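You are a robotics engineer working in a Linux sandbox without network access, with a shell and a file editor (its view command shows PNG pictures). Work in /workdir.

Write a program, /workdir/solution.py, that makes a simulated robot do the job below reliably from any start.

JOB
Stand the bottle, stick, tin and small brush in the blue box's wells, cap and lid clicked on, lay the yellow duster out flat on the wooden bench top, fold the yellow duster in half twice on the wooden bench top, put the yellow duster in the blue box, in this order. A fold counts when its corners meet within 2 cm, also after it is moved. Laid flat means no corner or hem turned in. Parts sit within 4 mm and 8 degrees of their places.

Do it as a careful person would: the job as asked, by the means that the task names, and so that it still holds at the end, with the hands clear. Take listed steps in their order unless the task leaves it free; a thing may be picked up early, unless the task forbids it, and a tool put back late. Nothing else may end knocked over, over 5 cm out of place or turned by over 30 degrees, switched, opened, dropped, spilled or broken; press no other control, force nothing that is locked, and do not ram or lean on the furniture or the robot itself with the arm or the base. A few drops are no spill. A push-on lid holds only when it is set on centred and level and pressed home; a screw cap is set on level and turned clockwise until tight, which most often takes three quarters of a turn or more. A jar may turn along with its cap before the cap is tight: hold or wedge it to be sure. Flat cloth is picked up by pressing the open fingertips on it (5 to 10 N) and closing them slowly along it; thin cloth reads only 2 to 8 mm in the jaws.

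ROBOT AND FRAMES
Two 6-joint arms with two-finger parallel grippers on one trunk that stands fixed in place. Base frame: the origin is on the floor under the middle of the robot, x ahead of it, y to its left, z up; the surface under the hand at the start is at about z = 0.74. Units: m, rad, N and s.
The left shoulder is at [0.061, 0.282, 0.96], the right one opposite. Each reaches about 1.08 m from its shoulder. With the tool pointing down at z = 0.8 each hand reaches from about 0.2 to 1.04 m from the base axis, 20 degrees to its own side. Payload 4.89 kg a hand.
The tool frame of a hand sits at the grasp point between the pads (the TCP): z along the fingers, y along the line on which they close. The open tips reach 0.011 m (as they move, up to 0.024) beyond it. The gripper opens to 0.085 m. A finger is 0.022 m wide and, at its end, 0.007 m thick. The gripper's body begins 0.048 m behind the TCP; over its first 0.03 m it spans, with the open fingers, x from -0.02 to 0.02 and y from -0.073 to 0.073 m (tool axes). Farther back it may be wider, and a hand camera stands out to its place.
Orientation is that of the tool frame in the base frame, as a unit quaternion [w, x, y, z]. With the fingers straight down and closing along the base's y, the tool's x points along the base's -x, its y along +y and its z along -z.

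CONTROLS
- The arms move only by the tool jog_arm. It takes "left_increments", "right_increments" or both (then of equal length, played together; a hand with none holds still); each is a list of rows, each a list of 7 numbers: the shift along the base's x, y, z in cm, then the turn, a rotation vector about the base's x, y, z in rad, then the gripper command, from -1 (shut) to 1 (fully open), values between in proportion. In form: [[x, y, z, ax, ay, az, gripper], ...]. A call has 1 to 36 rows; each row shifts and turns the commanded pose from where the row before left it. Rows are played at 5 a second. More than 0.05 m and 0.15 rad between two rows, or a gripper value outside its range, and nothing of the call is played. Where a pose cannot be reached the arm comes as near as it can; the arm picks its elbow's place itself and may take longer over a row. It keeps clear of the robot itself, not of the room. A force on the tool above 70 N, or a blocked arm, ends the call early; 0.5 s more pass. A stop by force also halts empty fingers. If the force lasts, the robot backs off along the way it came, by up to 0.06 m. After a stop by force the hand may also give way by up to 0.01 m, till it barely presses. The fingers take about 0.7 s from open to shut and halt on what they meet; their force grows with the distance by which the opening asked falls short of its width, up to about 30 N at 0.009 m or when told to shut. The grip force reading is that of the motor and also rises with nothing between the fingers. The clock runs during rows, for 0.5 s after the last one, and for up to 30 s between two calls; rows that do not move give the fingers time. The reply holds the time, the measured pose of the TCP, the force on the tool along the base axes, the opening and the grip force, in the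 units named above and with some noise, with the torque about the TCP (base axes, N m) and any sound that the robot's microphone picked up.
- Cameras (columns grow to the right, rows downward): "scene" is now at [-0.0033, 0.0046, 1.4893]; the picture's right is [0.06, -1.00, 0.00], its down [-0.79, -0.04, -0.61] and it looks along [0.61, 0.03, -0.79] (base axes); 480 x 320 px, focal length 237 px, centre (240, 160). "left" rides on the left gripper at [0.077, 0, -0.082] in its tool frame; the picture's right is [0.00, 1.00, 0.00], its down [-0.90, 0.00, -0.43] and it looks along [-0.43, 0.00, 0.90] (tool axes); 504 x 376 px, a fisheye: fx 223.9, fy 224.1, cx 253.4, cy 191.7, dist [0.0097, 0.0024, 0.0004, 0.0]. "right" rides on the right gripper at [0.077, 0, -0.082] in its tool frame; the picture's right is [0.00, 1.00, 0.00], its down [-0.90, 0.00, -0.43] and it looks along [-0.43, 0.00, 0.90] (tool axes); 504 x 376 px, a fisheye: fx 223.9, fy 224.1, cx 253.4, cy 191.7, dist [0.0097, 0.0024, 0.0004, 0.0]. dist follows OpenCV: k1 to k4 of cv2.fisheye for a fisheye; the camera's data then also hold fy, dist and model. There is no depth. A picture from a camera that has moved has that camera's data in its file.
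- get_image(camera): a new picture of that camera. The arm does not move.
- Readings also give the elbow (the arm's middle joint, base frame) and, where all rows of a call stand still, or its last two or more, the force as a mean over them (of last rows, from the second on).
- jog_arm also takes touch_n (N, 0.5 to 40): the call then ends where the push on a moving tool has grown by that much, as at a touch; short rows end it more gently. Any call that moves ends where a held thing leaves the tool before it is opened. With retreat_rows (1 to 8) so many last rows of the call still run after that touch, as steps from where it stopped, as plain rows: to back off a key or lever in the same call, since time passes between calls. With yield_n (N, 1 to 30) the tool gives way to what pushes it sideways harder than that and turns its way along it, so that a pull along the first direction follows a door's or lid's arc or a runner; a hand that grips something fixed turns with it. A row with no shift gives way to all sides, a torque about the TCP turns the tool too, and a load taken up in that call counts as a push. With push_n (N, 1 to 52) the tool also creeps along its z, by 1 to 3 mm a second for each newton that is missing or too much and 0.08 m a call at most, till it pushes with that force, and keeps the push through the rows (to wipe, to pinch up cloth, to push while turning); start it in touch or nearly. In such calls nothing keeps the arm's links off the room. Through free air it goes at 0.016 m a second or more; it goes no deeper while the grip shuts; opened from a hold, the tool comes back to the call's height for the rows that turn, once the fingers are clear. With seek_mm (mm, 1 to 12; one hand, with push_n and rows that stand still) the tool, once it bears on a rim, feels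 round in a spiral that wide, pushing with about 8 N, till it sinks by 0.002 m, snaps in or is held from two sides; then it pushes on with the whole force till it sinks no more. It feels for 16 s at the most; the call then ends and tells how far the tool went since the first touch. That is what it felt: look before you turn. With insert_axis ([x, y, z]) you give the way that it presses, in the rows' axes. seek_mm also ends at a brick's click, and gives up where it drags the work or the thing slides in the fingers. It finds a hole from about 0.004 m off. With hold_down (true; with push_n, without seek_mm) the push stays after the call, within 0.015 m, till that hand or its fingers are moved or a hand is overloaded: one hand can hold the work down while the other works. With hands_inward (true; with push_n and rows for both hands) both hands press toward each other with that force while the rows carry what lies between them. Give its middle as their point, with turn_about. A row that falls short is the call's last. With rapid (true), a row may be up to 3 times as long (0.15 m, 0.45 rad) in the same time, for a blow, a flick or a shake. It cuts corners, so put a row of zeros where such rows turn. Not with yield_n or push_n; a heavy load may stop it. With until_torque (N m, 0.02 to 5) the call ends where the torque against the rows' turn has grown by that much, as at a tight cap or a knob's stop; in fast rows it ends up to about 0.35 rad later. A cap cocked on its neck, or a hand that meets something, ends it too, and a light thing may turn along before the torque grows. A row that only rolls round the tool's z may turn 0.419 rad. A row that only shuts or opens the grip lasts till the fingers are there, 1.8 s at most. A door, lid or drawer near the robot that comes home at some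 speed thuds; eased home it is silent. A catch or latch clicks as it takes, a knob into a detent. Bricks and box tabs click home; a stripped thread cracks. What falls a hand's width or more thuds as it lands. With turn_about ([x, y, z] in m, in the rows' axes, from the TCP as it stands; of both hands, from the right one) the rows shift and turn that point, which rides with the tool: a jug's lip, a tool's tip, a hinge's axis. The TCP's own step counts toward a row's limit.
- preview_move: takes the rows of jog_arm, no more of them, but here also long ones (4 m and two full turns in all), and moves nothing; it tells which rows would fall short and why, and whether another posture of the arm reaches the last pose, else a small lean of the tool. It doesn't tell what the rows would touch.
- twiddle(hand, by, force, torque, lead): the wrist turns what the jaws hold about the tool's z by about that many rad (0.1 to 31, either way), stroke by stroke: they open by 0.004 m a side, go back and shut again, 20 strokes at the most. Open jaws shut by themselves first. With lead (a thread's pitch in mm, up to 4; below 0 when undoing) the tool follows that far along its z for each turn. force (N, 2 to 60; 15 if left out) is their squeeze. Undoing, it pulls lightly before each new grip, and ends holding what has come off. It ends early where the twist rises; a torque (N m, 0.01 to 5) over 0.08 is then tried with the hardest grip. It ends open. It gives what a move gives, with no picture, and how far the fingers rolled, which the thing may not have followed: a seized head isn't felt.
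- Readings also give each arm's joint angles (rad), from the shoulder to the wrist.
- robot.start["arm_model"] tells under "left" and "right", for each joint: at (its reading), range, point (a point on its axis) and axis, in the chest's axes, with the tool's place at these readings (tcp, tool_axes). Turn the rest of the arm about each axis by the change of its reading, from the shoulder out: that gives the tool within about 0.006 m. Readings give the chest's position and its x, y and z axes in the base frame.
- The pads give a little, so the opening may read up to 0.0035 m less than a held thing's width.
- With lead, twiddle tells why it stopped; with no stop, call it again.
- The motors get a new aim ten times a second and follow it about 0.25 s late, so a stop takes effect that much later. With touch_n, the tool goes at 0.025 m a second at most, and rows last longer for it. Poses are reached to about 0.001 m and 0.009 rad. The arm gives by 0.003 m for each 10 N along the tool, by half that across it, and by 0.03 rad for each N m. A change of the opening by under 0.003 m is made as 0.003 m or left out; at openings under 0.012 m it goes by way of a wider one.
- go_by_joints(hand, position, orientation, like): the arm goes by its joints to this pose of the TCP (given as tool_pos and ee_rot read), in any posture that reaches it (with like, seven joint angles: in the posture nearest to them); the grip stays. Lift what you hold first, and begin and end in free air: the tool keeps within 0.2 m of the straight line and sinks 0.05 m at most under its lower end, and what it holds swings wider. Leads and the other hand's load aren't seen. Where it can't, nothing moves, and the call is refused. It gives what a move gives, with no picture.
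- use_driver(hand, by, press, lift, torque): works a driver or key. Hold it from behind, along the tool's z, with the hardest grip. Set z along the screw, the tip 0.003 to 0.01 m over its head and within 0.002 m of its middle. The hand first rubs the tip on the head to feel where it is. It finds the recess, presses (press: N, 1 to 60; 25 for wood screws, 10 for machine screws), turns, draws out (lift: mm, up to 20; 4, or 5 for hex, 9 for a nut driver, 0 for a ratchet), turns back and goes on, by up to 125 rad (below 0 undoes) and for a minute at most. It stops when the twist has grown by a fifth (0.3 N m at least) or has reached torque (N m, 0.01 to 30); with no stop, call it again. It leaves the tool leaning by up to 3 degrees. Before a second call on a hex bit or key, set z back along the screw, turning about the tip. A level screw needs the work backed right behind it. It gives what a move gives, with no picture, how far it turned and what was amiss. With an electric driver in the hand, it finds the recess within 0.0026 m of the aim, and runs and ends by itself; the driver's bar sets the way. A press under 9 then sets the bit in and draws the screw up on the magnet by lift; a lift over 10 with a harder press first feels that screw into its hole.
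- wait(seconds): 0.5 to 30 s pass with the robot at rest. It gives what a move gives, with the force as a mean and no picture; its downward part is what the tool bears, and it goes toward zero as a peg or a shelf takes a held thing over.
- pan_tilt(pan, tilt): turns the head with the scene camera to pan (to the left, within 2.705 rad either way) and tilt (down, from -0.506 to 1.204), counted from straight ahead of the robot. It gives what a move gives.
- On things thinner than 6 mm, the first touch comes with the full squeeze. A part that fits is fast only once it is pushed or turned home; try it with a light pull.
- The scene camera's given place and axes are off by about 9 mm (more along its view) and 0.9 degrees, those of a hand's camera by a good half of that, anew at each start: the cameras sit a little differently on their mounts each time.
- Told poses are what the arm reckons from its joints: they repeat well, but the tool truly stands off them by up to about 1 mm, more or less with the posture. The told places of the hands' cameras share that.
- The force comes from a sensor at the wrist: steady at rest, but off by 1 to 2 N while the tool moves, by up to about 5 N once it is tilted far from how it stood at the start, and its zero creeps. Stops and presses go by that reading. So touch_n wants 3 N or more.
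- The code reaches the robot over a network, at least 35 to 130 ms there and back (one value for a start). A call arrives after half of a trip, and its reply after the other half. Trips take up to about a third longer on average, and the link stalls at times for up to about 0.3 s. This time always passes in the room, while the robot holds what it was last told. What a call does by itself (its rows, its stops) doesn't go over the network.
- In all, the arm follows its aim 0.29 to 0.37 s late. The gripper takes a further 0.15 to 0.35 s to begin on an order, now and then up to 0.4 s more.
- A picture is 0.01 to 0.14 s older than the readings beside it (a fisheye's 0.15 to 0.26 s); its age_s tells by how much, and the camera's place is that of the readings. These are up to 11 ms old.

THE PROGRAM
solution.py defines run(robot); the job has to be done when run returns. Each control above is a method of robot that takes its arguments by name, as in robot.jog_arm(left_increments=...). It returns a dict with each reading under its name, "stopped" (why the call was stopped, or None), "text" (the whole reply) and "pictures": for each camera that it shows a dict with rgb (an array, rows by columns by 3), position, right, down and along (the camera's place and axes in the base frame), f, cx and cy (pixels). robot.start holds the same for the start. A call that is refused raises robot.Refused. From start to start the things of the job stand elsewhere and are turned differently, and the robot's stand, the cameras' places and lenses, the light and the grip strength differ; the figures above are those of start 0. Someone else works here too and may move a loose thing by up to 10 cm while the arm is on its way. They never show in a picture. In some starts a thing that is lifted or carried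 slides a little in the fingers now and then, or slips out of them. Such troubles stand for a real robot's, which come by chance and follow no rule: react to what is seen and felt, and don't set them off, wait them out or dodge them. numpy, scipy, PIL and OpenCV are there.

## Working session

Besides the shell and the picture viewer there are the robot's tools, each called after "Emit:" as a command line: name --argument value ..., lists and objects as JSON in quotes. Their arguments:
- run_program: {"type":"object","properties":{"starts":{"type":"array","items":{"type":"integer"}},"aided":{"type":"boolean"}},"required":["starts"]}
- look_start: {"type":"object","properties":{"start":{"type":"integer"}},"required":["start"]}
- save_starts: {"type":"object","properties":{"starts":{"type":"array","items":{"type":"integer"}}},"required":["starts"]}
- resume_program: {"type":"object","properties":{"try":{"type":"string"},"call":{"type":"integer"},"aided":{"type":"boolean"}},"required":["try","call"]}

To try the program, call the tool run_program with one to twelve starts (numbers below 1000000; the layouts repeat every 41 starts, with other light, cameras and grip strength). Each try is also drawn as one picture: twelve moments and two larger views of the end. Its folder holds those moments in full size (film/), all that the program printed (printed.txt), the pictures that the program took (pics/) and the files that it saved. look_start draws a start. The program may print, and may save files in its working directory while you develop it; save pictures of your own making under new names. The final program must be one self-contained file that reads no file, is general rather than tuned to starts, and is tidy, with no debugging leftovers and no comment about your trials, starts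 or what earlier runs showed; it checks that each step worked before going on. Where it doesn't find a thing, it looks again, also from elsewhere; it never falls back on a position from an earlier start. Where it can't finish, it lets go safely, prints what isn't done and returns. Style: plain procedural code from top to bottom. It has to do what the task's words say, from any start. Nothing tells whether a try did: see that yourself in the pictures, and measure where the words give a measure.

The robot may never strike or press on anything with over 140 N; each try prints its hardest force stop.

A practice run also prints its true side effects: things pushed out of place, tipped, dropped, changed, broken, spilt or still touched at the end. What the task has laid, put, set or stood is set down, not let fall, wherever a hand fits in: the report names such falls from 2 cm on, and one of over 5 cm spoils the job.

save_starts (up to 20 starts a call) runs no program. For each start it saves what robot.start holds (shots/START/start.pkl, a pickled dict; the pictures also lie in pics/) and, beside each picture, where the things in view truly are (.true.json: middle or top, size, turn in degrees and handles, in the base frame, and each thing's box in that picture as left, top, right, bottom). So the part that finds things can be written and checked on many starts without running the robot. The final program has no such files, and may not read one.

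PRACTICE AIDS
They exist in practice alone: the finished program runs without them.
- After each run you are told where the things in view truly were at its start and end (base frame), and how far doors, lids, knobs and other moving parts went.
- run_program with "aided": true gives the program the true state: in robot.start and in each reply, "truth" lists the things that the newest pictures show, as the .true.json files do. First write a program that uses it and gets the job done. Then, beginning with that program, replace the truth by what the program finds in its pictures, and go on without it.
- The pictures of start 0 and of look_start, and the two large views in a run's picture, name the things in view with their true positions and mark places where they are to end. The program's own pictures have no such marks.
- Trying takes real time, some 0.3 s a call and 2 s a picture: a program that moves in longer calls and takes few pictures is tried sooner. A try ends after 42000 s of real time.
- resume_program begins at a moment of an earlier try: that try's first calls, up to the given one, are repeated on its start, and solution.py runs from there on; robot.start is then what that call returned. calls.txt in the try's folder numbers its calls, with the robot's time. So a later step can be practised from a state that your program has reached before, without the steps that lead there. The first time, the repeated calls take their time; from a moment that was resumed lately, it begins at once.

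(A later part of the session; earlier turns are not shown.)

```bash
cd /workdir/dev; cat p8_fold.py p9_run.py
```

```text
# ---------------------------------------------------------------- folding the duster and putting it away

def pull(shape, near, lane):
    """Draw the duster, by the edge that leads, till it lies square in the lane with its near edge at this u."""
    length, along = shape.sides[0], heading(shape.yaw)[:2]
    way = math.copysign(length / 2 - 0.05, near + length / 2 - shape.middle[0])
    place = shape.middle + way * along
    slide(place, 0.0, [near + length / 2 + way, lane] - place, -shape.yaw)


def hang_over_end(shape, lane):
    """Slide the duster till its near edge hangs a little over the bench's end; returns its shape, as if it lay flat."""
    length = shape.sides[0]
    for _ in range(4):
        pull(shape, -OVERHANG, lane)
        shape = see_shape((length / 2, lane), max(shape.sides))
        drooping = np.array([max(0.0, length - shape.sides[0] - 0.003), 0.0])
        shape.middle, shape.sides = shape.middle - drooping / 2, shape.sides + drooping
        shape.near = {hand: shape.near[hand] - drooping for hand in HANDS}
        if all(abs(shape.near[hand][0] + OVERHANG) < 0.0075 for hand in HANDS):
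            break
    return shape


def edge_attitude(hand, tilt, turn=0.0):
    """Yaw and lean of a hand that holds the near edge, its fingers tilted about that edge away from the bench's end."""
    hanging = attitude(-SIDE[hand] * math.pi / 2, np.array([0.0, SPLAY[hand]]))
    return yaw_and_lean(Rotation.from_euler("yz", [-min(tilt, MOST_TILT[hand]), turn]) * hanging)


def edge_paths(places, stations, turn=0.0):
    """Paths for the hands that hold the near edge, through stations of (way beyond their places, height, tilt)."""
    return {hand: [tip_pose(hand, places[hand] + way * heading(turn)[:2], height, *edge_attitude(hand, tilt, turn))
                   for way, height, tilt in stations] for hand in HANDS}


def scoop_pose(hand, place, height, width):
    """The pose in which the lower finger's tip is at this height over a place."""
    yaw, lean = edge_attitude(hand, MOST_TILT[hand])
    yaw, lean = st.bench_yaw + yaw, bench_lean(lean)
    _, y, z = attitude(yaw, lean).as_matrix().T
    return on_bench(*place, TABLE + height) + width / 2 * y * np.sign(y[2]) - tip_length(width) * z, yaw, lean


def clamp_edge(shape):
    """Scoop the overhanging edge up and take it flat between the jaws, near its ends."""
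    width, across = 0.06, {hand: shape.near[hand][1] - SIDE[hand] * INSET for hand in HANDS}
    for hand in HANDS:
        st.grip[hand] = grip_command(width)
    lead(edge_paths({hand: np.array([0.0, across[hand] + 0.04 * SIDE[hand]]) for hand in HANDS}, [(-0.02, 0.17, 0.35)]), 0.045)
    for way, step in ((((-0.03, 0.04), (-0.028, -0.028), (-0.012, -0.028)), 0.025), (SCOOP, 0.008)):
        lead({hand: [scoop_pose(hand, (u, across[hand]), height, width) for u, height in way] for hand in HANDS}, step)
    rows = {}
    for hand in HANDS:
        widths = [width, 0.048, 0.036, 0.025, 0.014, 0.0]
        way = [tool_position(hand)] + [scoop_pose(hand, (SCOOP[-1][0], across[hand]), SCOOP[-1][1], w)[0] for w in widths[1:]]
        rows[hand] = [[*(100 * (b - a)), 0, 0, 0, grip_command(w)] for a, b, w in zip(way, way[1:], widths[1:])]
        rows[hand] += [[0.0] * 6 + [-1.0]] * 4
    play(rows)
    if not all(holds_cloth(hand) for hand in HANDS):
        raise Trouble("the jaws did not catch the duster's edge")


def slip_off(yaw, way, rise):
    """Open the jaws a little, and draw the fingers back and up from the edge that they held."""
    set_jaws(HANDS, 0.016)
    back = [*(-20 * way * heading(yaw)[:2]), 20 * rise, 0, 0, 0, grip_command(0.016)]
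    play({hand: still_rows(hand, 2) + [back] * 5 for hand in HANDS})
    lift_off(HANDS)
    park("right")


def see_corner(hand, near):
    """Where the hand's camera shows the corner of the duster that lies under its fingers."""
    view, outward = look(hand), np.array([-1, SIDE[hand]])
    points = grid_points(on_bench(*near, TABLE + 0.003), st.bench_yaw, 0.06, 0.06, 0.001)
    yellowness = sample(view.tint, project(view, points), np.nan)[..., 1]
    outline = largest_outline(points, yellowness > max(0.27, 0.45 * np.nanpercentile(yellowness, 90))) * outward
    tip = outline[np.argmax(outline.sum(1))]
    return np.percentile(outline[np.linalg.norm(outline - tip, axis=1) < 0.03], 90, axis=0) * outward


def check_folded(shape, length, width):
    if np.any(shape.sides > [length + 0.011, width + 0.014]) or min(shape.sides) < DUSTER / 2 - 0.012 or shape.gap > 0.017:
        raise Trouble("the corners of the folded duster do not meet")
    return shape


def drape(shape, starts):
    """Trail the held duster up over the bench's end and turn back over it; returns the corners of its free edge."""
    for stations in (DRAPE, DRAPE_AGAIN, DRAPE_AGAIN):
        lead(edge_paths(starts, stations), 0.022)
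        corners = {hand: see_corner(hand, (0.035, shape.near[hand][1])) for hand in HANDS}
        skew, pleat = corners["left"] - corners["right"] - shape.near["left"] + shape.near["right"]
        if abs(skew) < 0.02 and abs(pleat) < 0.014:
            break
    return corners


def fold(shape, lane, layers):
    """Fold the duster in half, by laying its near edge on the free one; returns its new shape."""
    shape = hang_over_end(shape, lane)
    clamp_edge(shape)
    st.folded, starts = True, {hand: tip_place(hand) for hand in HANDS}
    corners = drape(shape, starts)
    for way, height in ((0.016, 0.024), (0.0, 0.015)):
        if not way:
            corners = {hand: see_corner(hand, corners[hand]) for hand in HANDS}
        moves = {hand: corners[hand] - shape.near[hand] + LANDING[layers - 1][hand] for hand in HANDS}
        aside = np.mean([moves[hand][1] for hand in (HANDS if layers == 1 else ["left"])])
        lead(edge_paths({hand: starts[hand] + [moves[hand][0], aside] for hand in HANDS}, [(way, height, 0.7)]), 0.006)
    slip_off(st.bench_yaw, 0.03, 0.004)
    width = DUSTER / layers
    return check_folded(see_shape((0.035 + DUSTER / 4, lane), 0.8 * width), DUSTER / 2, width)


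def quarter_turn(shape, lane):
    """Turn the folded duster so that its right edge is the near one; returns its new shape."""
    middle = np.array([DUSTER / 2 + 0.025, lane])
    pull(shape, middle[0] - shape.sides[0] / 2, lane)
    slide(middle, 0.0, np.zeros(2), -math.pi / 2)
    return see_shape(middle, DUSTER)


def put_in_box(shape, lane):
    """Carry the folded duster by its open edge, and trail it into the box."""
    locate_box([look_at("left", st.box, 0.26, st.bench_yaw)])
    clamp_edge(hang_over_end(shape, lane))
    lifted = edge_paths({hand: tip_place(hand) for hand in HANDS}, ((0.01, 0.04, 0.9), (0.06, 0.12, 0.5), (0.1, 0.2, 0.3)))
    laid = edge_paths({hand: bench_uv(in_box(0.0, SIDE[hand] * span_held() / 2, 0.0)) for hand in HANDS},
                      INTO_BOX, st.box_yaw - st.bench_yaw)
    lead({hand: lifted[hand] + laid[hand] for hand in HANDS}, 0.02)
    slip_off(st.box_yaw, 0.02, 0.01)
    middle = bench_uv(in_box(-0.039, 0.0, 0.0))
    if flat_distance(check_folded(see_shape(middle, DUSTER / 2), DUSTER / 2 + 0.003, DUSTER / 2).middle, middle) > 0.032:
        raise Trouble("the duster does not lie within the box")


def pack_duster():
    st.patches.pop("duster", None)
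    lane = LANE - 0.04
    for _ in range(10):
        try:
            shape = fold(lay_out(), LANE, 1)
            shape = fold(quarter_turn(shape, lane), lane, 2)
            put_in_box(shape, lane)
            return
        except Trouble as trouble:
            print("duster:", trouble)
            put_duster_down()
    raise Trouble("the duster is not folded and in the box")


# ---------------------------------------------------------------- the job

def begin(robot):
    st.robot, st.heard, st.done, st.rounds, st.folded = robot, [], [], 0, False
    st.grip, st.load = {hand: 1.0 for hand in HANDS}, {hand: None for hand in HANDS}
    st.not_upright, st.lifted = {name: [] for name in PARTS}, None
    st.mounts, st.places, st.patches = {hand: [] for hand in HANDS}, {}, {}
    keep(robot.start)


def clear_away(hand):
    """Set down what the hand still holds, right where it is, and take the hand out of the way."""
    if st.grip[hand] == -1 and opening(hand) > 0.0005:
        play({hand: [[0, 0, -0.4, 0, 0, 0, -1.0]] * 100}, touch_n=5)
        set_jaws([hand], opening(hand) + 0.02)
        shift(hand, 0.1 * UP, 0.02)
    st.load[hand] = None
    travel({hand: [(at_height(tool_position(hand), max(tool_position(hand)[2], 0.95)), *yaw_and_lean(tool_rotation(hand))),
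                   (PARK[hand], 0.0, NO_LEAN)]})


def run(robot):
    begin(robot)
    try:
        first_look()
        for name in PARTS:
            pack_part(name)
        pack_duster()
    except Trouble as trouble:
        print("Stopped, because", trouble)
        print("Not in the box:", ", ".join([name for name in PARTS if name not in st.done] + ["folded duster"]))
    for hand in HANDS:
        try:
            clear_away(hand)
        except Trouble as trouble:
            print("The %s hand is not clear:" % hand, trouble)
```

```bash
cd /workdir/dev; cat p7_flat.py
```

```text
# ---------------------------------------------------------------- seeing the duster

def is_duster(view, points):
    tint = sample(view.tint, project(view, points), np.nan)
    return (tint[..., 1] > 0.27) & (tint[..., 0] > -0.2)


def largest_outline(points, marked):
    """The outline, as u and v on the bench, of the largest patch of marked points in a millimetre grid."""
    mask = cv2.morphologyEx(np.uint8(marked), cv2.MORPH_OPEN, np.ones((3, 3)))
    mask = cv2.morphologyEx(mask, cv2.MORPH_CLOSE, cv2.getStructuringElement(cv2.MORPH_ELLIPSE, (15, 15)))
    outline = max(cv2.findContours(mask, cv2.RETR_EXTERNAL, cv2.CHAIN_APPROX_NONE)[0], key=cv2.contourArea, default=None)
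    if outline is None or cv2.contourArea(outline) < 600:
        raise Trouble("the duster is not to be seen")
    return bench_uv(points[outline[:, 0, 1], outline[:, 0, 0]])


def duster_outline(view):
    points = grid_points(on_bench(0.25, BENCH_WIDTH / 2, TABLE + 0.003), st.bench_yaw, 0.35, BENCH_WIDTH / 2, 0.001)
    return largest_outline(points, is_duster(view, points))


def see_duster(hand, place, height=0.36, yaw=0.0):
    """Look down on this place of the bench; returns the duster's outline."""
    return duster_outline(look_at(hand, on_bench(*place), height, st.bench_yaw + yaw))


def find_duster():
    """The duster's outline, wherever on the work place it lies."""
    for place in ((0.18, LANE), (0.3, 0.3), (0.15, 0.25)):
        try:
            outline = see_duster("left", place)
        except Trouble:
            continue
        middle = (outline.min(0) + outline.max(0)) / 2
        return outline if flat_distance(middle, place) < 0.12 else see_duster("left", middle)
    raise Trouble("the duster is not to be seen")


def plane_axes(yaw):
    return np.array([heading(yaw)[:2], heading(yaw + math.pi / 2)[:2]])


def sharpest_tip(outline):
    """The point of the outline's hull, clear of the box and the bench's end, with the least cloth round about it."""
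    disc = np.concatenate([rim(radius, 0.0, 36)[0][:, :2] for radius in (0.025, 0.04)])
    border, cylinders = np.float32(outline[::4]), posts()
    tips = [tip for tip in cv2.convexHull(border)[:, 0]
            if tip[0] > 0.02 and clearance(np.array([[*on_bench(*tip), 0.035]]), cylinders) > 0]
    return min(tips, default=None,
               key=lambda tip: sum(cv2.pointPolygonTest(border, tuple(spot), False) > 0 for spot in tip + disc))


def outline_corner(points):
    """Where the two edges meet, for an outline that has its corner at about the origin and its inside below zero."""
    nearest = points[np.argmin(np.linalg.norm(points, axis=1))]
    edges = [points[(points[:, k] > points[:, 1 - k]) & (np.abs(points[:, 1 - k] + 0.024) < 0.015), k] for k in (0, 1)]
    if min(len(edge) for edge in edges) < 10:
        return nearest
    corner = np.array([np.median(edge) for edge in edges])
    return corner if flat_distance(corner, nearest) < 0.012 else nearest


def shape_of(outline):
    """The rectangle that fits the outline, the outline's near and far corners on each hand's side, and the worst gap."""
    middle, _, angle = cv2.minAreaRect(np.float32(outline))
    yaw = wrap(math.radians(angle), math.pi / 2)

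    def misfit(numbers):
        return np.max(np.abs((outline - numbers[:2]) @ plane_axes(numbers[2]).T) - numbers[3:], 1)

    guess = [*middle, yaw, *np.abs((outline - middle) @ plane_axes(yaw).T).max(0)]
    numbers = least_squares(misfit, guess, loss="soft_l1", f_scale=0.001).x
    middle, axes, half = numbers[:2], plane_axes(numbers[2]), numbers[3:]
    corners, gaps = [], [np.abs(misfit(numbers)).max()]
    for signs in np.array([[-1, 1], [-1, -1], [1, 1], [1, -1]]):
        points = (outline - middle) @ axes.T * signs - half
        corners.append(middle + (outline_corner(points) + half) * signs @ axes)
        gaps.append(np.linalg.norm(points, axis=1).min())
    return SimpleNamespace(middle=middle, yaw=numbers[2], sides=2 * half, gap=max(gaps), area=cv2.contourArea(np.float32(outline)),
                           near=dict(zip(HANDS, corners[:2])), far=dict(zip(HANDS, corners[2:])))


# ---------------------------------------------------------------- laying the duster out

def bench_lean(lean):
    return lean @ plane_axes(st.bench_yaw)


def tip_pose(hand, place, height, yaw, lean=NO_LEAN):
    """The pose with the shut fingertips at this height over a place; place, yaw and lean count from the bench."""
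    tip, yaw, lean = on_bench(*place, TABLE + height), st.bench_yaw + yaw, bench_lean(lean)
    _, _, lean = pose(hand, tip - attitude(yaw, lean).apply([0, 0, tip_length(0.0)]), yaw, lean)
    return tip - attitude(yaw, lean).apply([0, 0, tip_length(0.0)]), yaw, lean


def tip_place(hand):
    return bench_uv(tool_position(hand) + tool_rotation(hand).apply([0, 0, tip_length(0.0)]))


def span_held():
    return flat_distance(tip_place("left"), tip_place("right"))


def lead(paths, step=0.03):
    """Lead the hands through their poses, and make sure that they got there."""
    stopped = travel(paths, step)
    if stopped or any(np.linalg.norm(tool_position(hand) - paths[hand][-1][0]) > 0.012 for hand in paths):
        raise Trouble(stopped or "the hands did not get where they should")


def carry(hand, stations, step=0.03):
    """Lead one hand with the cloth through stations of (place, height, yaw)."""
    lead({hand: [tip_pose(hand, *station) for station in stations]}, step)


def carry_between(span, stations, step=0.03):
    """Lead both hands, span apart and facing each other, through stations of (middle, height, yaw of the right)."""
    lead({hand: [tip_pose(hand, middle + SIDE[hand] * span / 2 * heading(yaw)[:2], height, yaw + math.pi * (hand == "left"))
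                 for middle, height, yaw in stations] for hand in HANDS}, step)


def lift_and_stretch(middle, height, yaw):
    """Lift the duster with both hands and draw them apart till it is taut; returns a span just short of that."""
    left, right = tip_place("left"), tip_place("right")
    carry_between(max(span_held() - 0.015, 0.17),
                  [((left + right) / 2, height / 2, bearing(left - right)), (middle, height, yaw)], 0.04)
    along = 0.4 * heading(st.bench_yaw + yaw)
    play({hand: [[*(SIDE[hand] * along), 0, 0, 0, -1.0]] * 25 for hand in HANDS}, touch_n=3.5)
    return span_held() - 0.012


def lift_off(hands):
    """Raise the hands off the duster, and then draw them in a little."""
    play({hand: [[*(-inward * heading(bearing(tool_position(hand) - shoulder(hand)))[:2]), rise, 0, 0, 0, st.grip[hand]]
                 for inward, rise in ((0.0, 1.0), (0.0, 1.0), (0.9, 2.5), (0.9, 3.0))] for hand in hands})


def let_go(hands):
    set_jaws(hands, 0.05)
    play({hand: still_rows(hand, 2) for hand in hands})
    lift_off(hands)


def take_cloth(hand, place, yaw, inward=np.zeros(2)):
    """Pinch the duster at a place; after a miss, once more, wider and further inward."""
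    for wider in (0.0, 0.015):
        if pinch(hand, on_bench(*(place + 0.8 * wider * inward)), st.bench_yaw + yaw, 0.044 + wider,
                 on_bench(*inward) - on_bench(0.0, 0.0)):
            return
        let_go([hand])
    raise Trouble("the fingers did not catch the duster")


def outline_ring(outline, tip, radius):
    return outline[np.abs(np.linalg.norm(outline - tip, axis=1) - radius) < 0.003]


def take_tip(outline, tip, bite):
    """Pinch the duster with the left hand inside a tip of its outline, or in its middle if there is none."""
    if tip is None:
        take_cloth("left", outline.mean(0), 0.0)
    else:
        inward = unit(outline_ring(outline, tip, 0.04).mean(0) - tip)
        take_cloth("left", tip + bite * inward, bearing(inward))


def take_hem(hand, outline, corner, towards, distance=0.022):
    """Pinch the hem that leads from a corner towards a place, so that the ridge between the fingers runs along it."""
    along, inward = plane_axes(bearing(towards - corner))
    inward *= np.sign((outline.mean(0) - corner) @ inward)
    take_cloth(hand, corner + distance * along + 0.031 * inward, bearing(along), inward)


def trail_from_corner(outline):
    """Hang the duster from a tip and trail it over the bench top. Its tail is a corner: go on till the held tip is one too."""
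    yaw, landing = -0.72, np.array([0.38, LANE - 0.16])
    tip, first_bite = (shape_of(outline).near["left"], 0.058) if st.folded else (sharpest_tip(outline), 0.026)
    along, st.folded = heading(yaw)[:2], False
    for bite, length in ((first_bite, 0.35), (0.026, 0.33), (0.045, 0.32), (0.026, 0.31), (0.045, 0.3)):
        take_tip(outline, tip, bite)
        held, turn = tip_place("left"), tool_yaw("left") - st.bench_yaw
        carry("left", [(held, 0.27, turn), (np.maximum(held, [0.0, 0.4]), 0.31, turn), (landing, 0.42, yaw)], 0.045)
        carry("left", [(landing - way * along, height, yaw)
                       for way, height in ((0.1, 0.32), (0.22, 0.19), (0.33, 0.07), (0.4, 0.04), (0.48, 0.03))], 0.035)
        outline = see_duster("right", landing - 0.12 * along, 0.24, yaw + math.pi)
        tip = max(outline, key=lambda place: (place - landing) @ along)
        if flat_distance(tip, tip_place("left")) > length:
            return outline, tip
        let_go(["left"])
        park("right")
    raise Trouble("no corner of the duster was found")


def take_two_corners(outline):
    """Hang the duster from a corner and from a hem beside the opposite one: a neighbouring corner hangs lowest."""
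    outline, tail = trail_from_corner(outline)
    aside = plane_axes(bearing(tip_place("left") - tail))[1]
    hem = max(outline_ring(outline, tail, 0.1), key=lambda place: abs((place - tail) @ aside) - 0.2 * place[1])
    take_hem("right", outline, tail, hem, 0.1)
    across, start, yaw = heading(math.pi / 4)[:2], np.array([0.03, LANE - 0.17]), 3 * math.pi / 4
    span = lift_and_stretch(start + 0.03 * across, 0.28, yaw)
    carry_between(span, [(start + way * across, height, yaw) for way, height in
                         ((0.0, 0.25), (0.07, 0.17), (0.16, 0.08), (0.22, 0.04), (0.31, 0.03))], 0.025)
    let_go(["right"])
    outline = see_duster("right", start + 0.1 * across, 0.24, math.pi / 2)
    take_hem("right", outline, outline[np.argmin(outline @ across)], tip_place("left"))


def draw_sheet(span, stations):
    carry_between(span, [(np.array([u, LANE]), height, math.pi / 2) for u, height in stations], 0.025)


def share_behind():
    """How much of the bench top behind the hands the trailing duster covers."""
    points = grid_points(on_bench(0.22, LANE), st.bench_yaw, 0.08, 0.15, 0.005)
    return np.any([is_duster(look(hand), points) for hand in HANDS], 0).mean()


def lay_sheet():
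    """Trail the duster along the bench top by two corners; if enough of it lies there, let the hem fall open over the end."""
    span = lift_and_stretch(np.array([0.33, LANE]), 0.31, math.pi / 2)
    if not 0.17 < span < 0.31:
        raise Trouble("the hands do not hold two neighbouring corners")
    draw_sheet(span, ((0.36, 0.29), (0.31, 0.24), (0.2, 0.14), (0.1, 0.05), (0.06, 0.025)))
    if share_behind() > 0.3:
        draw_sheet(span, [(-0.02, 0.018)])
    let_go(HANDS)
    park("right")


def slide(place, yaw, by, turn=0.0):
    """Press the left hand's open fingertips on the flat duster, and shift and turn it with them."""
    st.grip["left"] = 1.0
    by = by * (1 + 0.005 / max(np.linalg.norm(by), 0.04))
    come_down("left", *level_pose("left", [on_bench(*place), on_bench(*(place + by))], st.bench_yaw + yaw, FULL_OPEN))
    count = max(2, math.ceil(np.linalg.norm(by) / 0.012), math.ceil(abs(turn) / 0.08))
    step = [*(100 * by @ plane_axes(st.bench_yaw) / count), 0, 0, 0, TURN_SLIP * turn / count, 1.0]
    play({"left": still_rows("left", 2) + [step] * count + still_rows("left", 1)}, push_n=4)
    lift_off(["left"])


def see_shape(middle, length):
    """The duster's shape, seen from no higher than its length asks."""
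    return shape_of(see_duster("left", middle, 0.09 + length))


def put_duster_down():
    """Leave the duster on the bench top, whichever hands hold it."""
    holding = [hand for hand in HANDS if st.grip[hand] == -1]
    try:
        if holding:
            play({hand: [[0, 0, 2.5, 0, 0, 0, -1.0]] * 3 for hand in holding})
        if len(holding) == 2:
            draw_sheet(np.clip(span_held(), 0.13, 0.24), ((0.08, 0.2), (0.3, 0.035)))
        elif holding:
            hand, other = holding[0], HANDS[holding[0] == "left"]
            approach(other, *(tip_pose(other, (-0.03, LANE + 0.15), 0.3, 0.0) if other == "left" else (PARK[other], 0.0)))
            carry(hand, [((u, LANE - 0.08), height, tool_yaw(hand) - st.bench_yaw) for u, height in ((0.1, 0.22), (0.3, 0.035))])
    except Trouble as trouble:
        print("duster:", trouble)
    set_jaws(HANDS, 0.05)
    for hand in HANDS:
        if tool_position(hand)[2] < TABLE + 0.12:
            shift(hand, 0.1 * UP, 0.025)
    park("right")


def lay_out():
    """Lay the duster out flat; returns its shape."""
    park("right")
    for attempt in range(8):
        outline = find_duster()
        shape = shape_of(outline)
        if outline[:, 0].min() < 0.003 and shape.area > 0.035:
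            far = (shape.far["left"] + shape.far["right"]) / 2
            turn = np.clip(math.pi / 2 - bearing(shape.far["left"] - shape.far["right"]), -0.3, 0.3)
            slide(far - [0.045, 0.0], 0.0, [max(DUSTER + 0.022, far[0] + 0.02), LANE] - far, turn)
            outline = find_duster()
            shape = shape_of(outline)
        if min(shape.sides) > DUSTER - 0.012 and shape.gap < 0.012 + 0.001 * attempt:
            return shape
        ends = max([(shape.near["left"], shape.near["right"]), (shape.near["right"], shape.far["right"])],
                   key=lambda ends: flat_distance(*ends))
        if flat_distance(*ends) > 0.25 and shape.area > 0.055 and attempt != 4:
            take_hem("left", outline, *ends)
            take_hem("right", outline, *ends[::-1])
        else:
            take_two_corners(outline)
        lay_sheet()
    raise Trouble("the duster does not lie flat")
```

```bash
cd /workdir/dev; cat p1_motion.py p6_cloth.py; cat dbg.py dbg_cloth.py dbg_var.py dbg_v.py; cat smoke.py; cat ed.py
```

```text
st = SimpleNamespace()


class Trouble(Exception):
    """A step that did not work."""


# ---------------------------------------------------------------- geometry

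def wrap(angle, period=2 * math.pi):
    return (angle + period / 2) % period - period / 2


def heading(angle):
    return np.array([math.cos(angle), math.sin(angle), 0.0])


def bearing(vector):
    return math.atan2(vector[1], vector[0])


def unit(vector):
    return vector / np.linalg.norm(vector)


def at_height(point, z):
    return np.array([point[0], point[1], z])


def flat_distance(a, b):
    return math.hypot(a[0] - b[0], a[1] - b[1])


def attitude(yaw, lean=NO_LEAN):
    """Tool pointing down, camera on the side opposite to yaw, fingers then leant along lean."""
    return (Rotation.from_rotvec([lean[1], -lean[0], 0.0])
            * Rotation.from_euler("yz", [math.pi, yaw]))


def yaw_and_lean(rotation):
    z = rotation.as_matrix()[:, 2]
    lean = z[:2] * math.atan2(math.hypot(z[0], z[1]), -z[2]) / max(math.hypot(z[0], z[1]), 1e-9)
    upright = Rotation.from_rotvec([-lean[1], lean[0], 0.0]) * rotation
    return bearing(-upright.as_matrix()[:, 0]), lean


def tip_length(opening):
    """How far the fingertips reach beyond the TCP at this opening."""
    return math.sqrt(0.0571 ** 2 - (opening / 2 - 0.005) ** 2) - 0.0328


def on_bench(u, v, z=TABLE):
    """A point u from the bench's near end and v from its front edge towards the wall."""
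    return at_height(st.bench_corner + u * heading(st.bench_yaw) + v * heading(st.bench_yaw + math.pi / 2), z)


def bench_uv(points):
    offset = np.asarray(points)[..., :2] - st.bench_corner[:2]
    return np.stack([offset @ heading(st.bench_yaw)[:2], offset @ heading(st.bench_yaw + math.pi / 2)[:2]], -1)


# ---------------------------------------------------------------- the arms' shape and reach

def shoulder(hand):
    return np.array([0.06, 0.42 * SIDE[hand], 0.96])


def arm_heading(hand, wrist):
    d = wrist - shoulder(hand)
    return bearing(d) + SIDE[hand] * math.asin(min(1.0, 0.133 / math.hypot(d[0], d[1])))


def arm_shape(hand, position, rotation):
    """Stretch of the arm, roll of its last joint and balls (x, y, z, radius) that cover its links."""
    axes = rotation.as_matrix()
    z = axes[:, 2]
    wrist = position - 0.242 * z
    angle = arm_heading(hand, wrist)
    ahead, across = heading(angle), heading(angle + math.pi / 2)
    outward = SIDE[hand] * across
    link = np.cross(z, across)
    link /= np.linalg.norm(link)
    inner = wrist - 0.1 * link
    r, h = (inner - shoulder(hand)) @ ahead, inner[2] - 0.96
    stretch = math.hypot(r, h)
    roll = math.atan2(np.cross(link, axes[:, 0]) @ z, -axes[:, 0] @ link)
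    rise = math.atan2(h, r) + math.acos(min(1.0, (0.425 ** 2 + stretch ** 2 - 0.392 ** 2) / (0.85 * stretch)))
    elbow = shoulder(hand) + 0.425 * (math.cos(rise) * ahead + math.sin(rise) * UP)
    outer = inner + 0.127 * outward
    balls = [[*(elbow + (outer - elbow) * s), 0.05] for s in (0.25, 0.5, 0.75)]
    balls += [[*elbow, 0.075], [*(elbow - 0.138 * outward), 0.075], [*outer, 0.06],
              [*(inner + 0.06 * outward), 0.045], [*inner, 0.05], [*(inner - 0.02 * link), 0.05],
              [*wrist, 0.05], [*(position - 0.17 * z), 0.042], [*(position - 0.11 * z), 0.042],
              [*(position + axes @ CAMERA_AT), 0.028]]
    return stretch, roll, np.array(balls)


def wall_gap(balls):
    return float(np.min(BENCH_WIDTH - bench_uv(balls)[:, 1] - balls[:, 3]))


def can_reach(hand, position, yaw, lean=NO_LEAN):
    stretch, roll, balls = arm_shape(hand, position, attitude(yaw, lean))
    over_bench = bench_uv(balls)[:, 0] + balls[:, 3] > -0.008
    return (0.2 < stretch < LONGEST_STRETCH and abs(roll) < 2.95 and wall_gap(balls) > 0.012
            and np.all((balls[:, 2] - balls[:, 3])[over_bench] > TABLE + 0.008))


def least_lean(hand, position, yaw, lean=NO_LEAN, most=1.05):
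    """The lean nearest to the wished one with which the hand gets there, or None."""
    out = heading(bearing(position - shoulder(hand)))[:2]
    to_wall = heading(st.bench_yaw + math.pi / 2)[:2]
    for amount in np.arange(0.0, most, 0.05):
        for way in (out, (out + to_wall) / np.linalg.norm(out + to_wall), to_wall):
            if can_reach(hand, position, yaw, lean + amount * way):
                return lean + amount * way
    return None


# ---------------------------------------------------------------- moving

def keep(reply):
    st.reply = reply
    st.heard += [line for line in reply["text"].splitlines() if line.startswith("heard")]
    return reply


def tool_position(hand):
    return np.array(st.reply[hand + "_tool_pos"])


def tool_rotation(hand):
    w, x, y, z = st.reply[hand + "_ee_rot"]
    return Rotation.from_quat([x, y, z, w])


def tool_yaw(hand):
    return yaw_and_lean(tool_rotation(hand))[0]


def opening(hand):
    return st.reply[hand + "_opening"]


def grip_command(width):
    return float(np.clip(2 * width / FULL_OPEN - 1, -1, 1))


def still_rows(hand, count):
    return [[0.0] * 6 + [st.grip[hand]]] * count


def play(rows, **options):
    """Play rows for one or both hands, in calls of at most 36; returns why they stopped, or None."""
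    for first in range(0, len(next(iter(rows.values()))), 36):
        part = {hand: [[float(x) for x in row] for row in rows[hand][first:first + 36]] for hand in rows}
        try:
            reply = keep(st.robot.jog_arm(**{hand + "_increments": part[hand] for hand in part}, **options))
        except st.robot.Refused as refusal:
            raise Trouble(str(refusal)) from refusal
        for hand in part:
            st.grip[hand] = part[hand][-1][6]
        if reply["stopped"]:
            if "left the tool" in reply["stopped"] and any(row[6] == -1 for hand in part for row in part[hand]):
                raise Trouble("it slipped out of the fingers")
            return reply["stopped"]
    return None


def unwound(hand, position, yaw):
    """The yaw, counted so that the way to it does not cross the last joint's stop."""
    middle = arm_heading(hand, position)
    return middle + wrap(yaw - middle)


def path_rows(paths, step):
    """Rows that lead the hands together through their lists of (position, yaw, lean)."""
    rows, now = {hand: [] for hand in paths}, {}
    for hand in paths:
        yaw, lean = yaw_and_lean(tool_rotation(hand))
        now[hand] = np.r_[tool_position(hand), unwound(hand, tool_position(hand), yaw), lean]
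    for poses in zip(*paths.values()):
        goal = {hand: np.r_[p, unwound(hand, p, yaw), lean] for hand, (p, yaw, lean) in zip(paths, poses)}
        count = math.ceil(max(max(np.linalg.norm(way[:3]) / step, (abs(way[3]) + np.linalg.norm(way[4:])) / 0.145, 1)
                              for way in (goal[hand] - now[hand] for hand in paths)))
        for hand in paths:
            way = np.linspace(now[hand], goal[hand], count + 1)
            for a, b in zip(way, way[1:]):
                turn = attitude(b[3], b[4:]) * attitude(a[3], a[4:]).inv()
                rows[hand].append(np.r_[100 * (b - a)[:3], turn.as_rotvec(), st.grip[hand]].tolist())
        now = goal
    return rows


def travel(paths, step=0.045, rest=0, **options):
    rows = path_rows(paths, step)
    return play({hand: rows[hand] + still_rows(hand, rest) for hand in rows}, **options)


def pose(hand, position, yaw, lean=NO_LEAN):
    """A pose at this place that the hand can take, leaning no more than it must."""
    found = least_lean(hand, position, yaw, lean)
    if found is None:
        raise Trouble("the %s hand cannot reach %s" % (hand, np.round(position, 2)))
    return position, yaw, found


def shift(hand, by, step=0.045, rest=0, **options):
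    return travel({hand: [(tool_position(hand) + by, *yaw_and_lean(tool_rotation(hand)))]}, step, rest, **options)


def set_jaws(hands, width, count=1):
    goal = grip_command(width)
    play({hand: [[0.0] * 6 + [g] for g in np.linspace(st.grip[hand], goal, count + 1)[1:]] for hand in hands})


# ---------------------------------------------------------------- handling the duster

def holds_cloth(hand):
    return opening(hand) > 0.0005


def level_pose(hand, points, yaw, width):
    """The pose nearest to upright at this yaw that has both open fingertips on the first point, and serves for the others."""
    options = [(2 * abs(tilt) + abs(turn) + flip / 3, yaw + turn + flip, tilt) for flip in (0.0, math.pi)
               for turn in np.arange(-3, 4) * 0.4 for tilt in np.arange(-14, 15) * 0.05]
    for _, yaw, tilt in sorted(options):
        lean = tilt * heading(yaw)[:2]
        back = 0.011 * abs(math.sin(tilt)) * UP - attitude(yaw, lean).apply([0, 0, tip_length(width)])
        if all(can_reach(hand, point + back + z * UP, yaw, lean) for point in points for z in (0.0, 0.07)):
            return points[0] + back, yaw, lean
    raise Trouble("the %s hand cannot reach the duster" % hand)


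def come_down(hand, position, yaw, lean):
    """Bring the hand over a pose and lower it till it touches."""
    approach(hand, position + 0.06 * UP, yaw, lean)
    travel({hand: [(position + 0.022 * UP, yaw, lean)]}, 0.02)
    play({hand: [[0, 0, -0.4, 0, 0, 0, st.grip[hand]]] * 8}, touch_n=4)


def pinch(hand, point, yaw, width, inward=np.zeros(3)):
    """Press the open fingertips on the cloth and close them along it; tells whether they hold cloth.

    The finger on the inward side, if one is given, stays where it is.
    """
    st.grip[hand] = grip_command(width)
    position, yaw, lean = level_pose(hand, [at_height(point, TABLE)], yaw, width)
    come_down(hand, position, yaw, lean)
    widths = [*np.linspace(width, 0.014, round((width - 0.014) / 0.006) + 1), 0.0]
    closing = heading(yaw + math.pi / 2)
    drift = 50 * np.sign(inward @ closing) * closing
    rows = [[*(drift * (a - b)), 0, 0, 0, grip_command(b)] for a, b in zip(widths, widths[1:])]
    play({hand: still_rows(hand, 3) + rows + [[0.0] * 6 + [-1.0]] * 4}, push_n=7)
    return holds_cloth(hand)


def pull_duster_from(place):
    """Draw the duster a few centimetres away from a part that it covers."""
    cloth = np.c_[st.patches["duster"][0], np.full(len(st.patches["duster"][0]), TABLE)]
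    near = cloth[np.linalg.norm(cloth - place, axis=1) < 0.1]
    if len(near):
        away = heading(bearing(near.mean(0) - place))
        yaw = bearing(away) - math.pi / 2
        hand = min(HANDS, key=lambda hand: flat_distance(shoulder(hand), place))
        park(HANDS[hand == "left"])
        if pinch(hand, place + 0.06 * away, yaw + math.pi * (abs(wrap(yaw - arm_heading(hand, place))) > 1.6), 0.04):
            shift(hand, 0.02 * UP + 0.045 * away, 0.012)
            shift(hand, 0.015 * (away - UP), 0.012)
        set_jaws([hand], 0.04)
        shift(hand, 0.08 * UP, 0.02)


# ---- development wrapper (never part of the final program)
import pickle as _pk, time as _tm
_LOG=[]; _T={}; _F=open('say.txt','w')
_print=print
def print(*a,**k):
    _print(*a,**k)
    if not k: _print(*a,file=_F,flush=True)
class _Spy:
    def __init__(s,r): s.r=r; s.start=r.start; s.Refused=r.Refused; s.n=0; s.note(r.start)
    def note(s,r):
        for t in r.get('truth') or []: _T[t['name']]=t
    def __getattr__(s,k):
        f=getattr(s.r,k)
        def g(**kw):
            r=f(**kw); s.note(r); s.n+=1
            if k=='get_image':
                h=kw['camera']; import inspect
                e=dict(call=s.n,tag='/'.join(x.function for x in inspect.stack(0)[1:5] if x.function not in('look','run','_run','<module>')),hand=h,pic=r['pictures'][h],truth=dict(_T),fresh=[t['name'] for t in r.get('truth') or []],
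                       st=_pk.loads(_pk.dumps({k:v for k,v in vars(st).items() if k not in('robot','reply')})))
                if h in HANDS: e.update(pos=tool_position(h),rot=tool_rotation(h).as_matrix(),opening=opening(h))
                _LOG.append(e)
            elif k!='preview_move':
                if r.get('stopped') and 'changed by as much' not in r['stopped']: print('  [%d] STOP'%s.n,r['stopped'][:90])
                if 'out of reach' in r['text']: print('  [%d] SHORT'%s.n,r['text'][r['text'].index('out of reach')-11:][:170].replace(', approached as far as the arm can','').replace('\n',' '))
                for l in r['text'].splitlines():
                    if l.startswith('heard') and 'snap' not in l: print('  [%d]'%s.n,l)
            return r
        return g
def say(*a): print('[%d %.0fs p%d]'%(st.robot.n,st.reply['time_s'],len(_LOG)-1),*[np.round(x,4).tolist() if isinstance(x,(np.ndarray,float)) else x for x in a],file=_F,flush=True)
def trace(name,show=lambda a,r:()):
    f=globals()[name]
    def g(*a,**k):
        r=f(*a,**k)
        try: say(name,*show(a,r))
        except Exception as e: say(name,'?',repr(e))
        return r
    globals()[name]=g
def _mm(p): return ' '.join('%.0f'%(1000*x) for x in p)
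_TN={'bottle':'cleaner bottle','stick':'filler stick','tin':'wax tin','brush':'seam brush','cap':'bottle cap','lid':'tin lid'}
def _err(n,p): return (1000*(np.array(p)-_T[_TN[n]]['centre'])[:2]).round(1) if _TN[n] in _T else None
_run=run
def run(robot):
    try: _run(_Spy(robot))
    except Exception as e:
        import traceback; _F.write(traceback.format_exc()); print('CRASH',repr(e),traceback.extract_tb(e.__traceback__)[-1][1:3])
    finally: _pk.dump(_LOG,open('log.pkl','wb'))
trace('see_lie',lambda a,r:(a[1],r[0].upright,_mm([r[0].grip,r[0].width,r[0].height]),_err(a[1],r[1]),round(math.degrees(r[2])),r[3],'true',_T[_TN[a[1]]]['yaw'],_T[_TN[a[1]]]['tilt']))
def _mm(p): return ' '.join('%.0f'%(1000*x) for x in p)
def _C(): return np.array([[*bench_uv(np.array(c)),c[2]-TABLE] for c in _T['yellow duster']['own_corners']])
def _cs(tag='',cam='scene'):
    for c in ([cam] if isinstance(cam,str) else cam or []): st.robot.get_image(camera=c)
    d=_T.get('yellow duster')
    if d: say(tag,' | '.join(_mm(c) for c in _C()),'open',d['lies_open'])
def _tips(): return 'tips '+' / '.join(_mm([*tip_place(h),(tool_position(h)+tool_rotation(h).apply([0,0,0.0236]))[2]-TABLE])+' op %.1f F %s'%(1000*opening(h),np.round(st.reply[h+'_ft_force']).astype(int).tolist()) for h in HANDS)
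def after(name,cam='scene',show=lambda a,r:''):
    f=globals()[name]
    def g(*a,**k):
        r=f(*a,**k); _cs('%s %s'%(name,show(a,r)),cam); return r
    globals()[name]=g
def before(name,cam='scene',show=lambda a:''):
    f=globals()[name]
    def g(*a,**k):
        _cs('pre-%s %s'%(name,show(a)),cam); return f(*a,**k)
    globals()[name]=g
after('see_duster',None)
trace('shape_of',lambda a,r:('sides',_mm(r.sides),'yaw %.1f'%math.degrees(r.yaw),'gap %.0f'%(1000*r.gap),'near',*[_mm(r.near[h])+',' for h in HANDS],'far',*[_mm(r.far[h])+',' for h in HANDS]))
trace('pinch',lambda a,r:(a[0],_mm(bench_uv(a[1])),round(a[2]-st.bench_yaw,2),'op',opening(a[0])))
after('lift_and_stretch','scene',lambda a,r:'%.3f'%r)
after('clamp_edge','left',lambda a,r:_tips())
before('slip_off','left',lambda a:_tips())
trace('share_behind',lambda a,r:(r,))
trace('hang_over_end',lambda a,r:('near',*[_mm(r.near[h])+',' for h in HANDS]))
after('see_corner',None,lambda a,r:a[0]+' '+_mm(r))
def _spread():
    C=_C(); return round(1000*max(np.linalg.norm(a-b) for a in C for b in C))
_ck=check_folded
def check_folded(shape,length,width):
    C=_C(); d=np.sort([np.linalg.norm(C[i]-C[j]) for i in range(4) for j in range(i)])
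    print('F1 pairs %s'%_mm(d[:2]) if width>0.2 else '%s spread %s'%('BOX' if C[:,1].max()<0.3 else 'F2',_mm(d[-1:])),'seen',_mm([*shape.sides,shape.gap]))
    return _ck(shape,length,width)

_STARTS={(0.6, 0.29, 1.0, 0.55, -0.25, 0.98): 0, (0.57, 0.18, 1.07, 0.67, -0.4, 1.0): 1, (0.52, 0.2, 1.01, 0.54, -0.15, 1.04): 2, (0.6, 0.26, 0.99, 0.58, -0.31, 1.04): 3, (0.51, 0.22, 1.05, 0.58, -0.34, 1.06): 4, (0.54, 0.13, 1.06, 0.54, -0.29, 1.04): 5, (0.66, 0.26, 1.04, 0.69, -0.39, 1.02): 6, (0.52, 0.2, 1.04, 0.64, -0.22, 1.04): 7, (0.53, 0.17, 1.0, 0.52, -0.2, 1.06): 8, (0.53, 0.18, 1.06, 0.63, -0.21, 1.03): 9, (0.67, 0.33, 1.0, 0.54, -0.14, 1.05): 10, (0.53, 0.19, 1.08, 0.64, -0.26, 1.01): 11, (0.62, 0.16, 1.08, 0.55, -0.3, 1.01): 12, (0.61, 0.23, 1.04, 0.67, -0.36, 1.04): 13, (0.58, 0.15, 1.01, 0.59, -0.28, 0.99): 14, (0.65, 0.23, 1.05, 0.57, -0.28, 1.05): 15, (0.51, 0.23, 1.03, 0.67, -0.32, 1.01): 16, (0.56, 0.27, 1.07, 0.54, -0.15, 1.04): 17, (0.64, 0.21, 1.05, 0.55, -0.32, 1.05): 18, (0.58, 0.25, 1.08, 0.6, -0.2, 0.99): 19, (0.6, 0.16, 1.04, 0.6, -0.27, 1.04): 20, (0.51, 0.22, 1.06, 0.68, -0.23, 1.01): 21, (0.57, 0.25, 1.07, 0.66, -0.34, 1.01): 22, (0.67, 0.36, 1.03, 0.7, -0.26, 1.02): 23, (0.65, 0.25, 1.02, 0.71, -0.35, 1.03): 24, (0.48, 0.41, 1.06, 0.67, -0.19, 1.03): 25, (0.64, 0.23, 1.06, 0.5, -0.26, 1.06): 26, (0.58, 0.25, 1.05, 0.6, -0.22, 1.03): 27, (0.56, 0.25, 1.07, 0.51, -0.22, 1.07): 28, (0.63, 0.28, 0.98, 0.67, -0.25, 1.05): 29, (0.61, 0.22, 1.0, 0.63, -0.27, 1.03): 30, (0.61, 0.15, 1.08, 0.52, -0.32, 1.04): 31, (0.61, 0.26, 1.09, 0.63, -0.24, 1.03): 32, (0.53, 0.19, 1.06, 0.58, -0.19, 1.06): 33, (0.65, 0.4, 1.07, 0.55, -0.13, 1.03): 34, (0.56, 0.34, 1.04, 0.57, -0.24, 1.06): 35, (0.6, 0.24, 1.08, 0.71, -0.29, 1.01): 36, (0.71, 0.28, 1.0, 0.53, -0.19, 1.03): 37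, (0.53, 0.18, 1.04, 0.54, -0.29, 0.99): 38, (0.55, 0.1, 0.98, 0.67, -0.41, 1.01): 39, (0.65, 0.27, 1.05, 0.51, -0.24, 1.08): 40, (0.53, 0.19, 0.99, 0.59, -0.3, 1.05): 41, (0.54, 0.17, 1.07, 0.62, -0.31, 1.06): 42, (0.52, 0.2, 1.08, 0.69, -0.25, 1.0): 43}
VARIANT=0; START=-1; TCAP=1e9
_run1=_run
def _run(robot):
    global START,VARIANT
    k=np.r_[robot.start['left_tool_pos'],robot.start['right_tool_pos']]
    START=_STARTS[min(_STARTS,key=lambda x:np.abs(x-k).max())]
    VARIANT=_VAR.get(START,0); _print('start',START,'variant',VARIANT,file=_F)
    try: _run1(robot)
    except _Cap: print('time cap')
class _Cap(Exception): pass
_sd=see_duster
def see_duster(*a,**k):
    r=_sd(*a,**k)
    if st.reply['time_s']>TCAP: raise _Cap()
    return r
TCAP=1250; _VAR={6:1,8:1,15:1,16:1}
# kinematic mock: runs solution.py (with wrappers) on a saved start; parts skipped, duster outlines faked by stage
import sys,os,pickle,glob,json,math,inspect,numpy as np
from scipy.spatial.transform import Rotation as R
os.makedirs('/tmp/smoke',exist_ok=True); os.chdir('/tmp/smoke')
src=open('/workdir/solution.py').read()
for s in [int(a) for a in sys.argv[1:]] or [0]:
    G={'__name__':'sol'}; exec(compile(src,'solution.py','exec'),G); st=G['st']
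    start=pickle.load(open(f'/workdir/shots/{s}/start.pkl','rb'))
    j=json.load(open(glob.glob(f'/workdir/shots/{s}/**/*scene*.true.json',recursive=True)[0])); j=j if isinstance(j,list) else j.get('things',j)
    T={t['name']:t for t in j}
    class Robot:
        Refused=RuntimeError
        def __init__(me): me.start=dict(start,truth=j); me.r=dict(me.start); me.r['text']=''; me.r['stopped']=None
        def jog_arm(me,**k):
            r=dict(me.r); n=0
            for h in('left','right'):
                rows=k.get(h+'_increments')
                if not rows: continue
                assert 0<len(rows)<=36 and (not n or n==len(rows)); n=len(rows)
                p=np.array(r[h+'_tool_pos'],float); w,x,y,z=r[h+'_ee_rot']; q=R.from_quat([x,y,z,w]); lim=3 if k.get('rapid') else 1
                for row in rows:
                    assert len(row)==7 and np.linalg.norm(row[:3])<=5*lim and np.linalg.norm(row[3:6])<=.15*lim and -1<=row[6]<=1,row
                    if 'touch_n' in k and row is not rows[0] and (abs(row[2])<1e-6 or p[2]<0.765): continue
                    p=p+np.array(row[:3])/100; q=R.from_rotvec(row[3:6])*q
                x,y,z,w=q.as_quat(); r[h+'_tool_pos']=p; r[h+'_ee_rot']=[w,x,y,z]; r[h+'_opening']=max(.002,(row[6]+1)/2*.085)
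            r['time_s']+=.5+n/5; me.r=r; return r
        def wait(me,seconds): return me.r
        def preview_move(me,**k): return dict(text='')
        def get_image(me,camera): return dict(pictures={camera:start['pictures'][camera]},truth=j)
    def first_look():
        b=T['wooden bench top']; a=st.bench_yaw=math.radians(b['yaw']); H=G['heading']
        st.bench_corner=np.array(b['top'])-0.75*H(a)-0.40*H(a+math.pi/2); st.box=G['on_bench'](0.185,0.165); st.box_yaw=a
    def poly(*P):
        P=np.array(P,float); return np.concatenate([np.linspace(a,b,int(np.linalg.norm(b-a)/.001),endpoint=False) for a,b in zip(P,np.roll(P,-1,0))])
    rect=lambda u0,u1,v0,v1: poly((u0,v0),(u1,v0),(u1,v1),(u0,v1))
    seen=[0]
    def outline(view,*a):
        f=[x.function for x in inspect.stack(0)]; L=G['LANE']; k=sum(n in globals().setdefault('done',[]) for n in ())
        fr={x.function:x.frame for x in inspect.stack(0)[::-1]}
        if 'trail_from_corner' in f: return poly((.02,.67),(.2,.43),(.32,.41),(.29,.52))
        if 'take_two_corners' in f: return poly((.13,.69),(.09,.40),(.37,.42))
        if 'lay_sheet' in f: return rect(-.03,.24,L-.15,L+.15)
        if 'hang_over_end' in f: s=fr['hang_over_end'].f_locals; w=s['shape'].sides[1]/2; return rect(-.014,s['length']-.016,s['lane']-w,s['lane']+w)
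        if 'quarter_turn' in f: s=fr['quarter_turn'].f_locals; w=s['shape'].sides[0]/2; return rect(.03,.03+0.31,s['lane']-w,s['lane']+w)
        if 'fold' in f and 'lay_out' not in f: s=fr['fold'].f_locals; w=s['width']/2; return rect(.035,.19,s['lane']-w,s['lane']+w)
        if 'put_in_box' in f: return rect(.07,.22,.09,.24)
        seen[0]+=1
        return [poly((.07,.4),(.19,.31),(.19,.53),(.07,.52)),poly((.03,.38),(.31,.38),(.3,.6),(.25,.66),(.03,.66)),rect(-.01,.25,L-.152,L+.152),rect(.015,.32,L-.152,L+.152)][min(seen[0]-1,3)]
    G.update(first_look=first_look,pack_part=lambda n:st.done.append(n),duster_outline=outline,look=lambda h:None)
    G["survey"]=lambda:None; G['see_corner']=lambda h,n:np.array(n); G['locate_box']=lambda v:None; G['share_behind']=lambda:1
    def pose(h,p,y,l=np.zeros(2),f=G['pose']):
        r=f(h,p,y,l)
        if np.abs(r[2]-l).max()>1e-6 and 'edge_paths' in [x.function for x in inspect.stack(0)]: print('  lean added',h,np.round([*G['bench_uv'](p),p[2]-.74],3),np.round(np.linalg.norm(r[2]-l),2))
        return r
    G['pose']=pose
    r=Robot(); G['run'](r); print(s,'ok, time',round(r.r['time_s']))
def sub(f,a,b,n=1):
    s=open(f).read(); assert s.count(a)>=1,(f,a); open(f,'w').write(s.replace(a,b) if n==0 else s.replace(a,b,n))
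def between(f,a,b,new):
    s=open(f).read(); i=s.index(a); j=len(s) if b is None else s.index(b,i); open(f,'w').write(s[:i]+new+s[j:])
```

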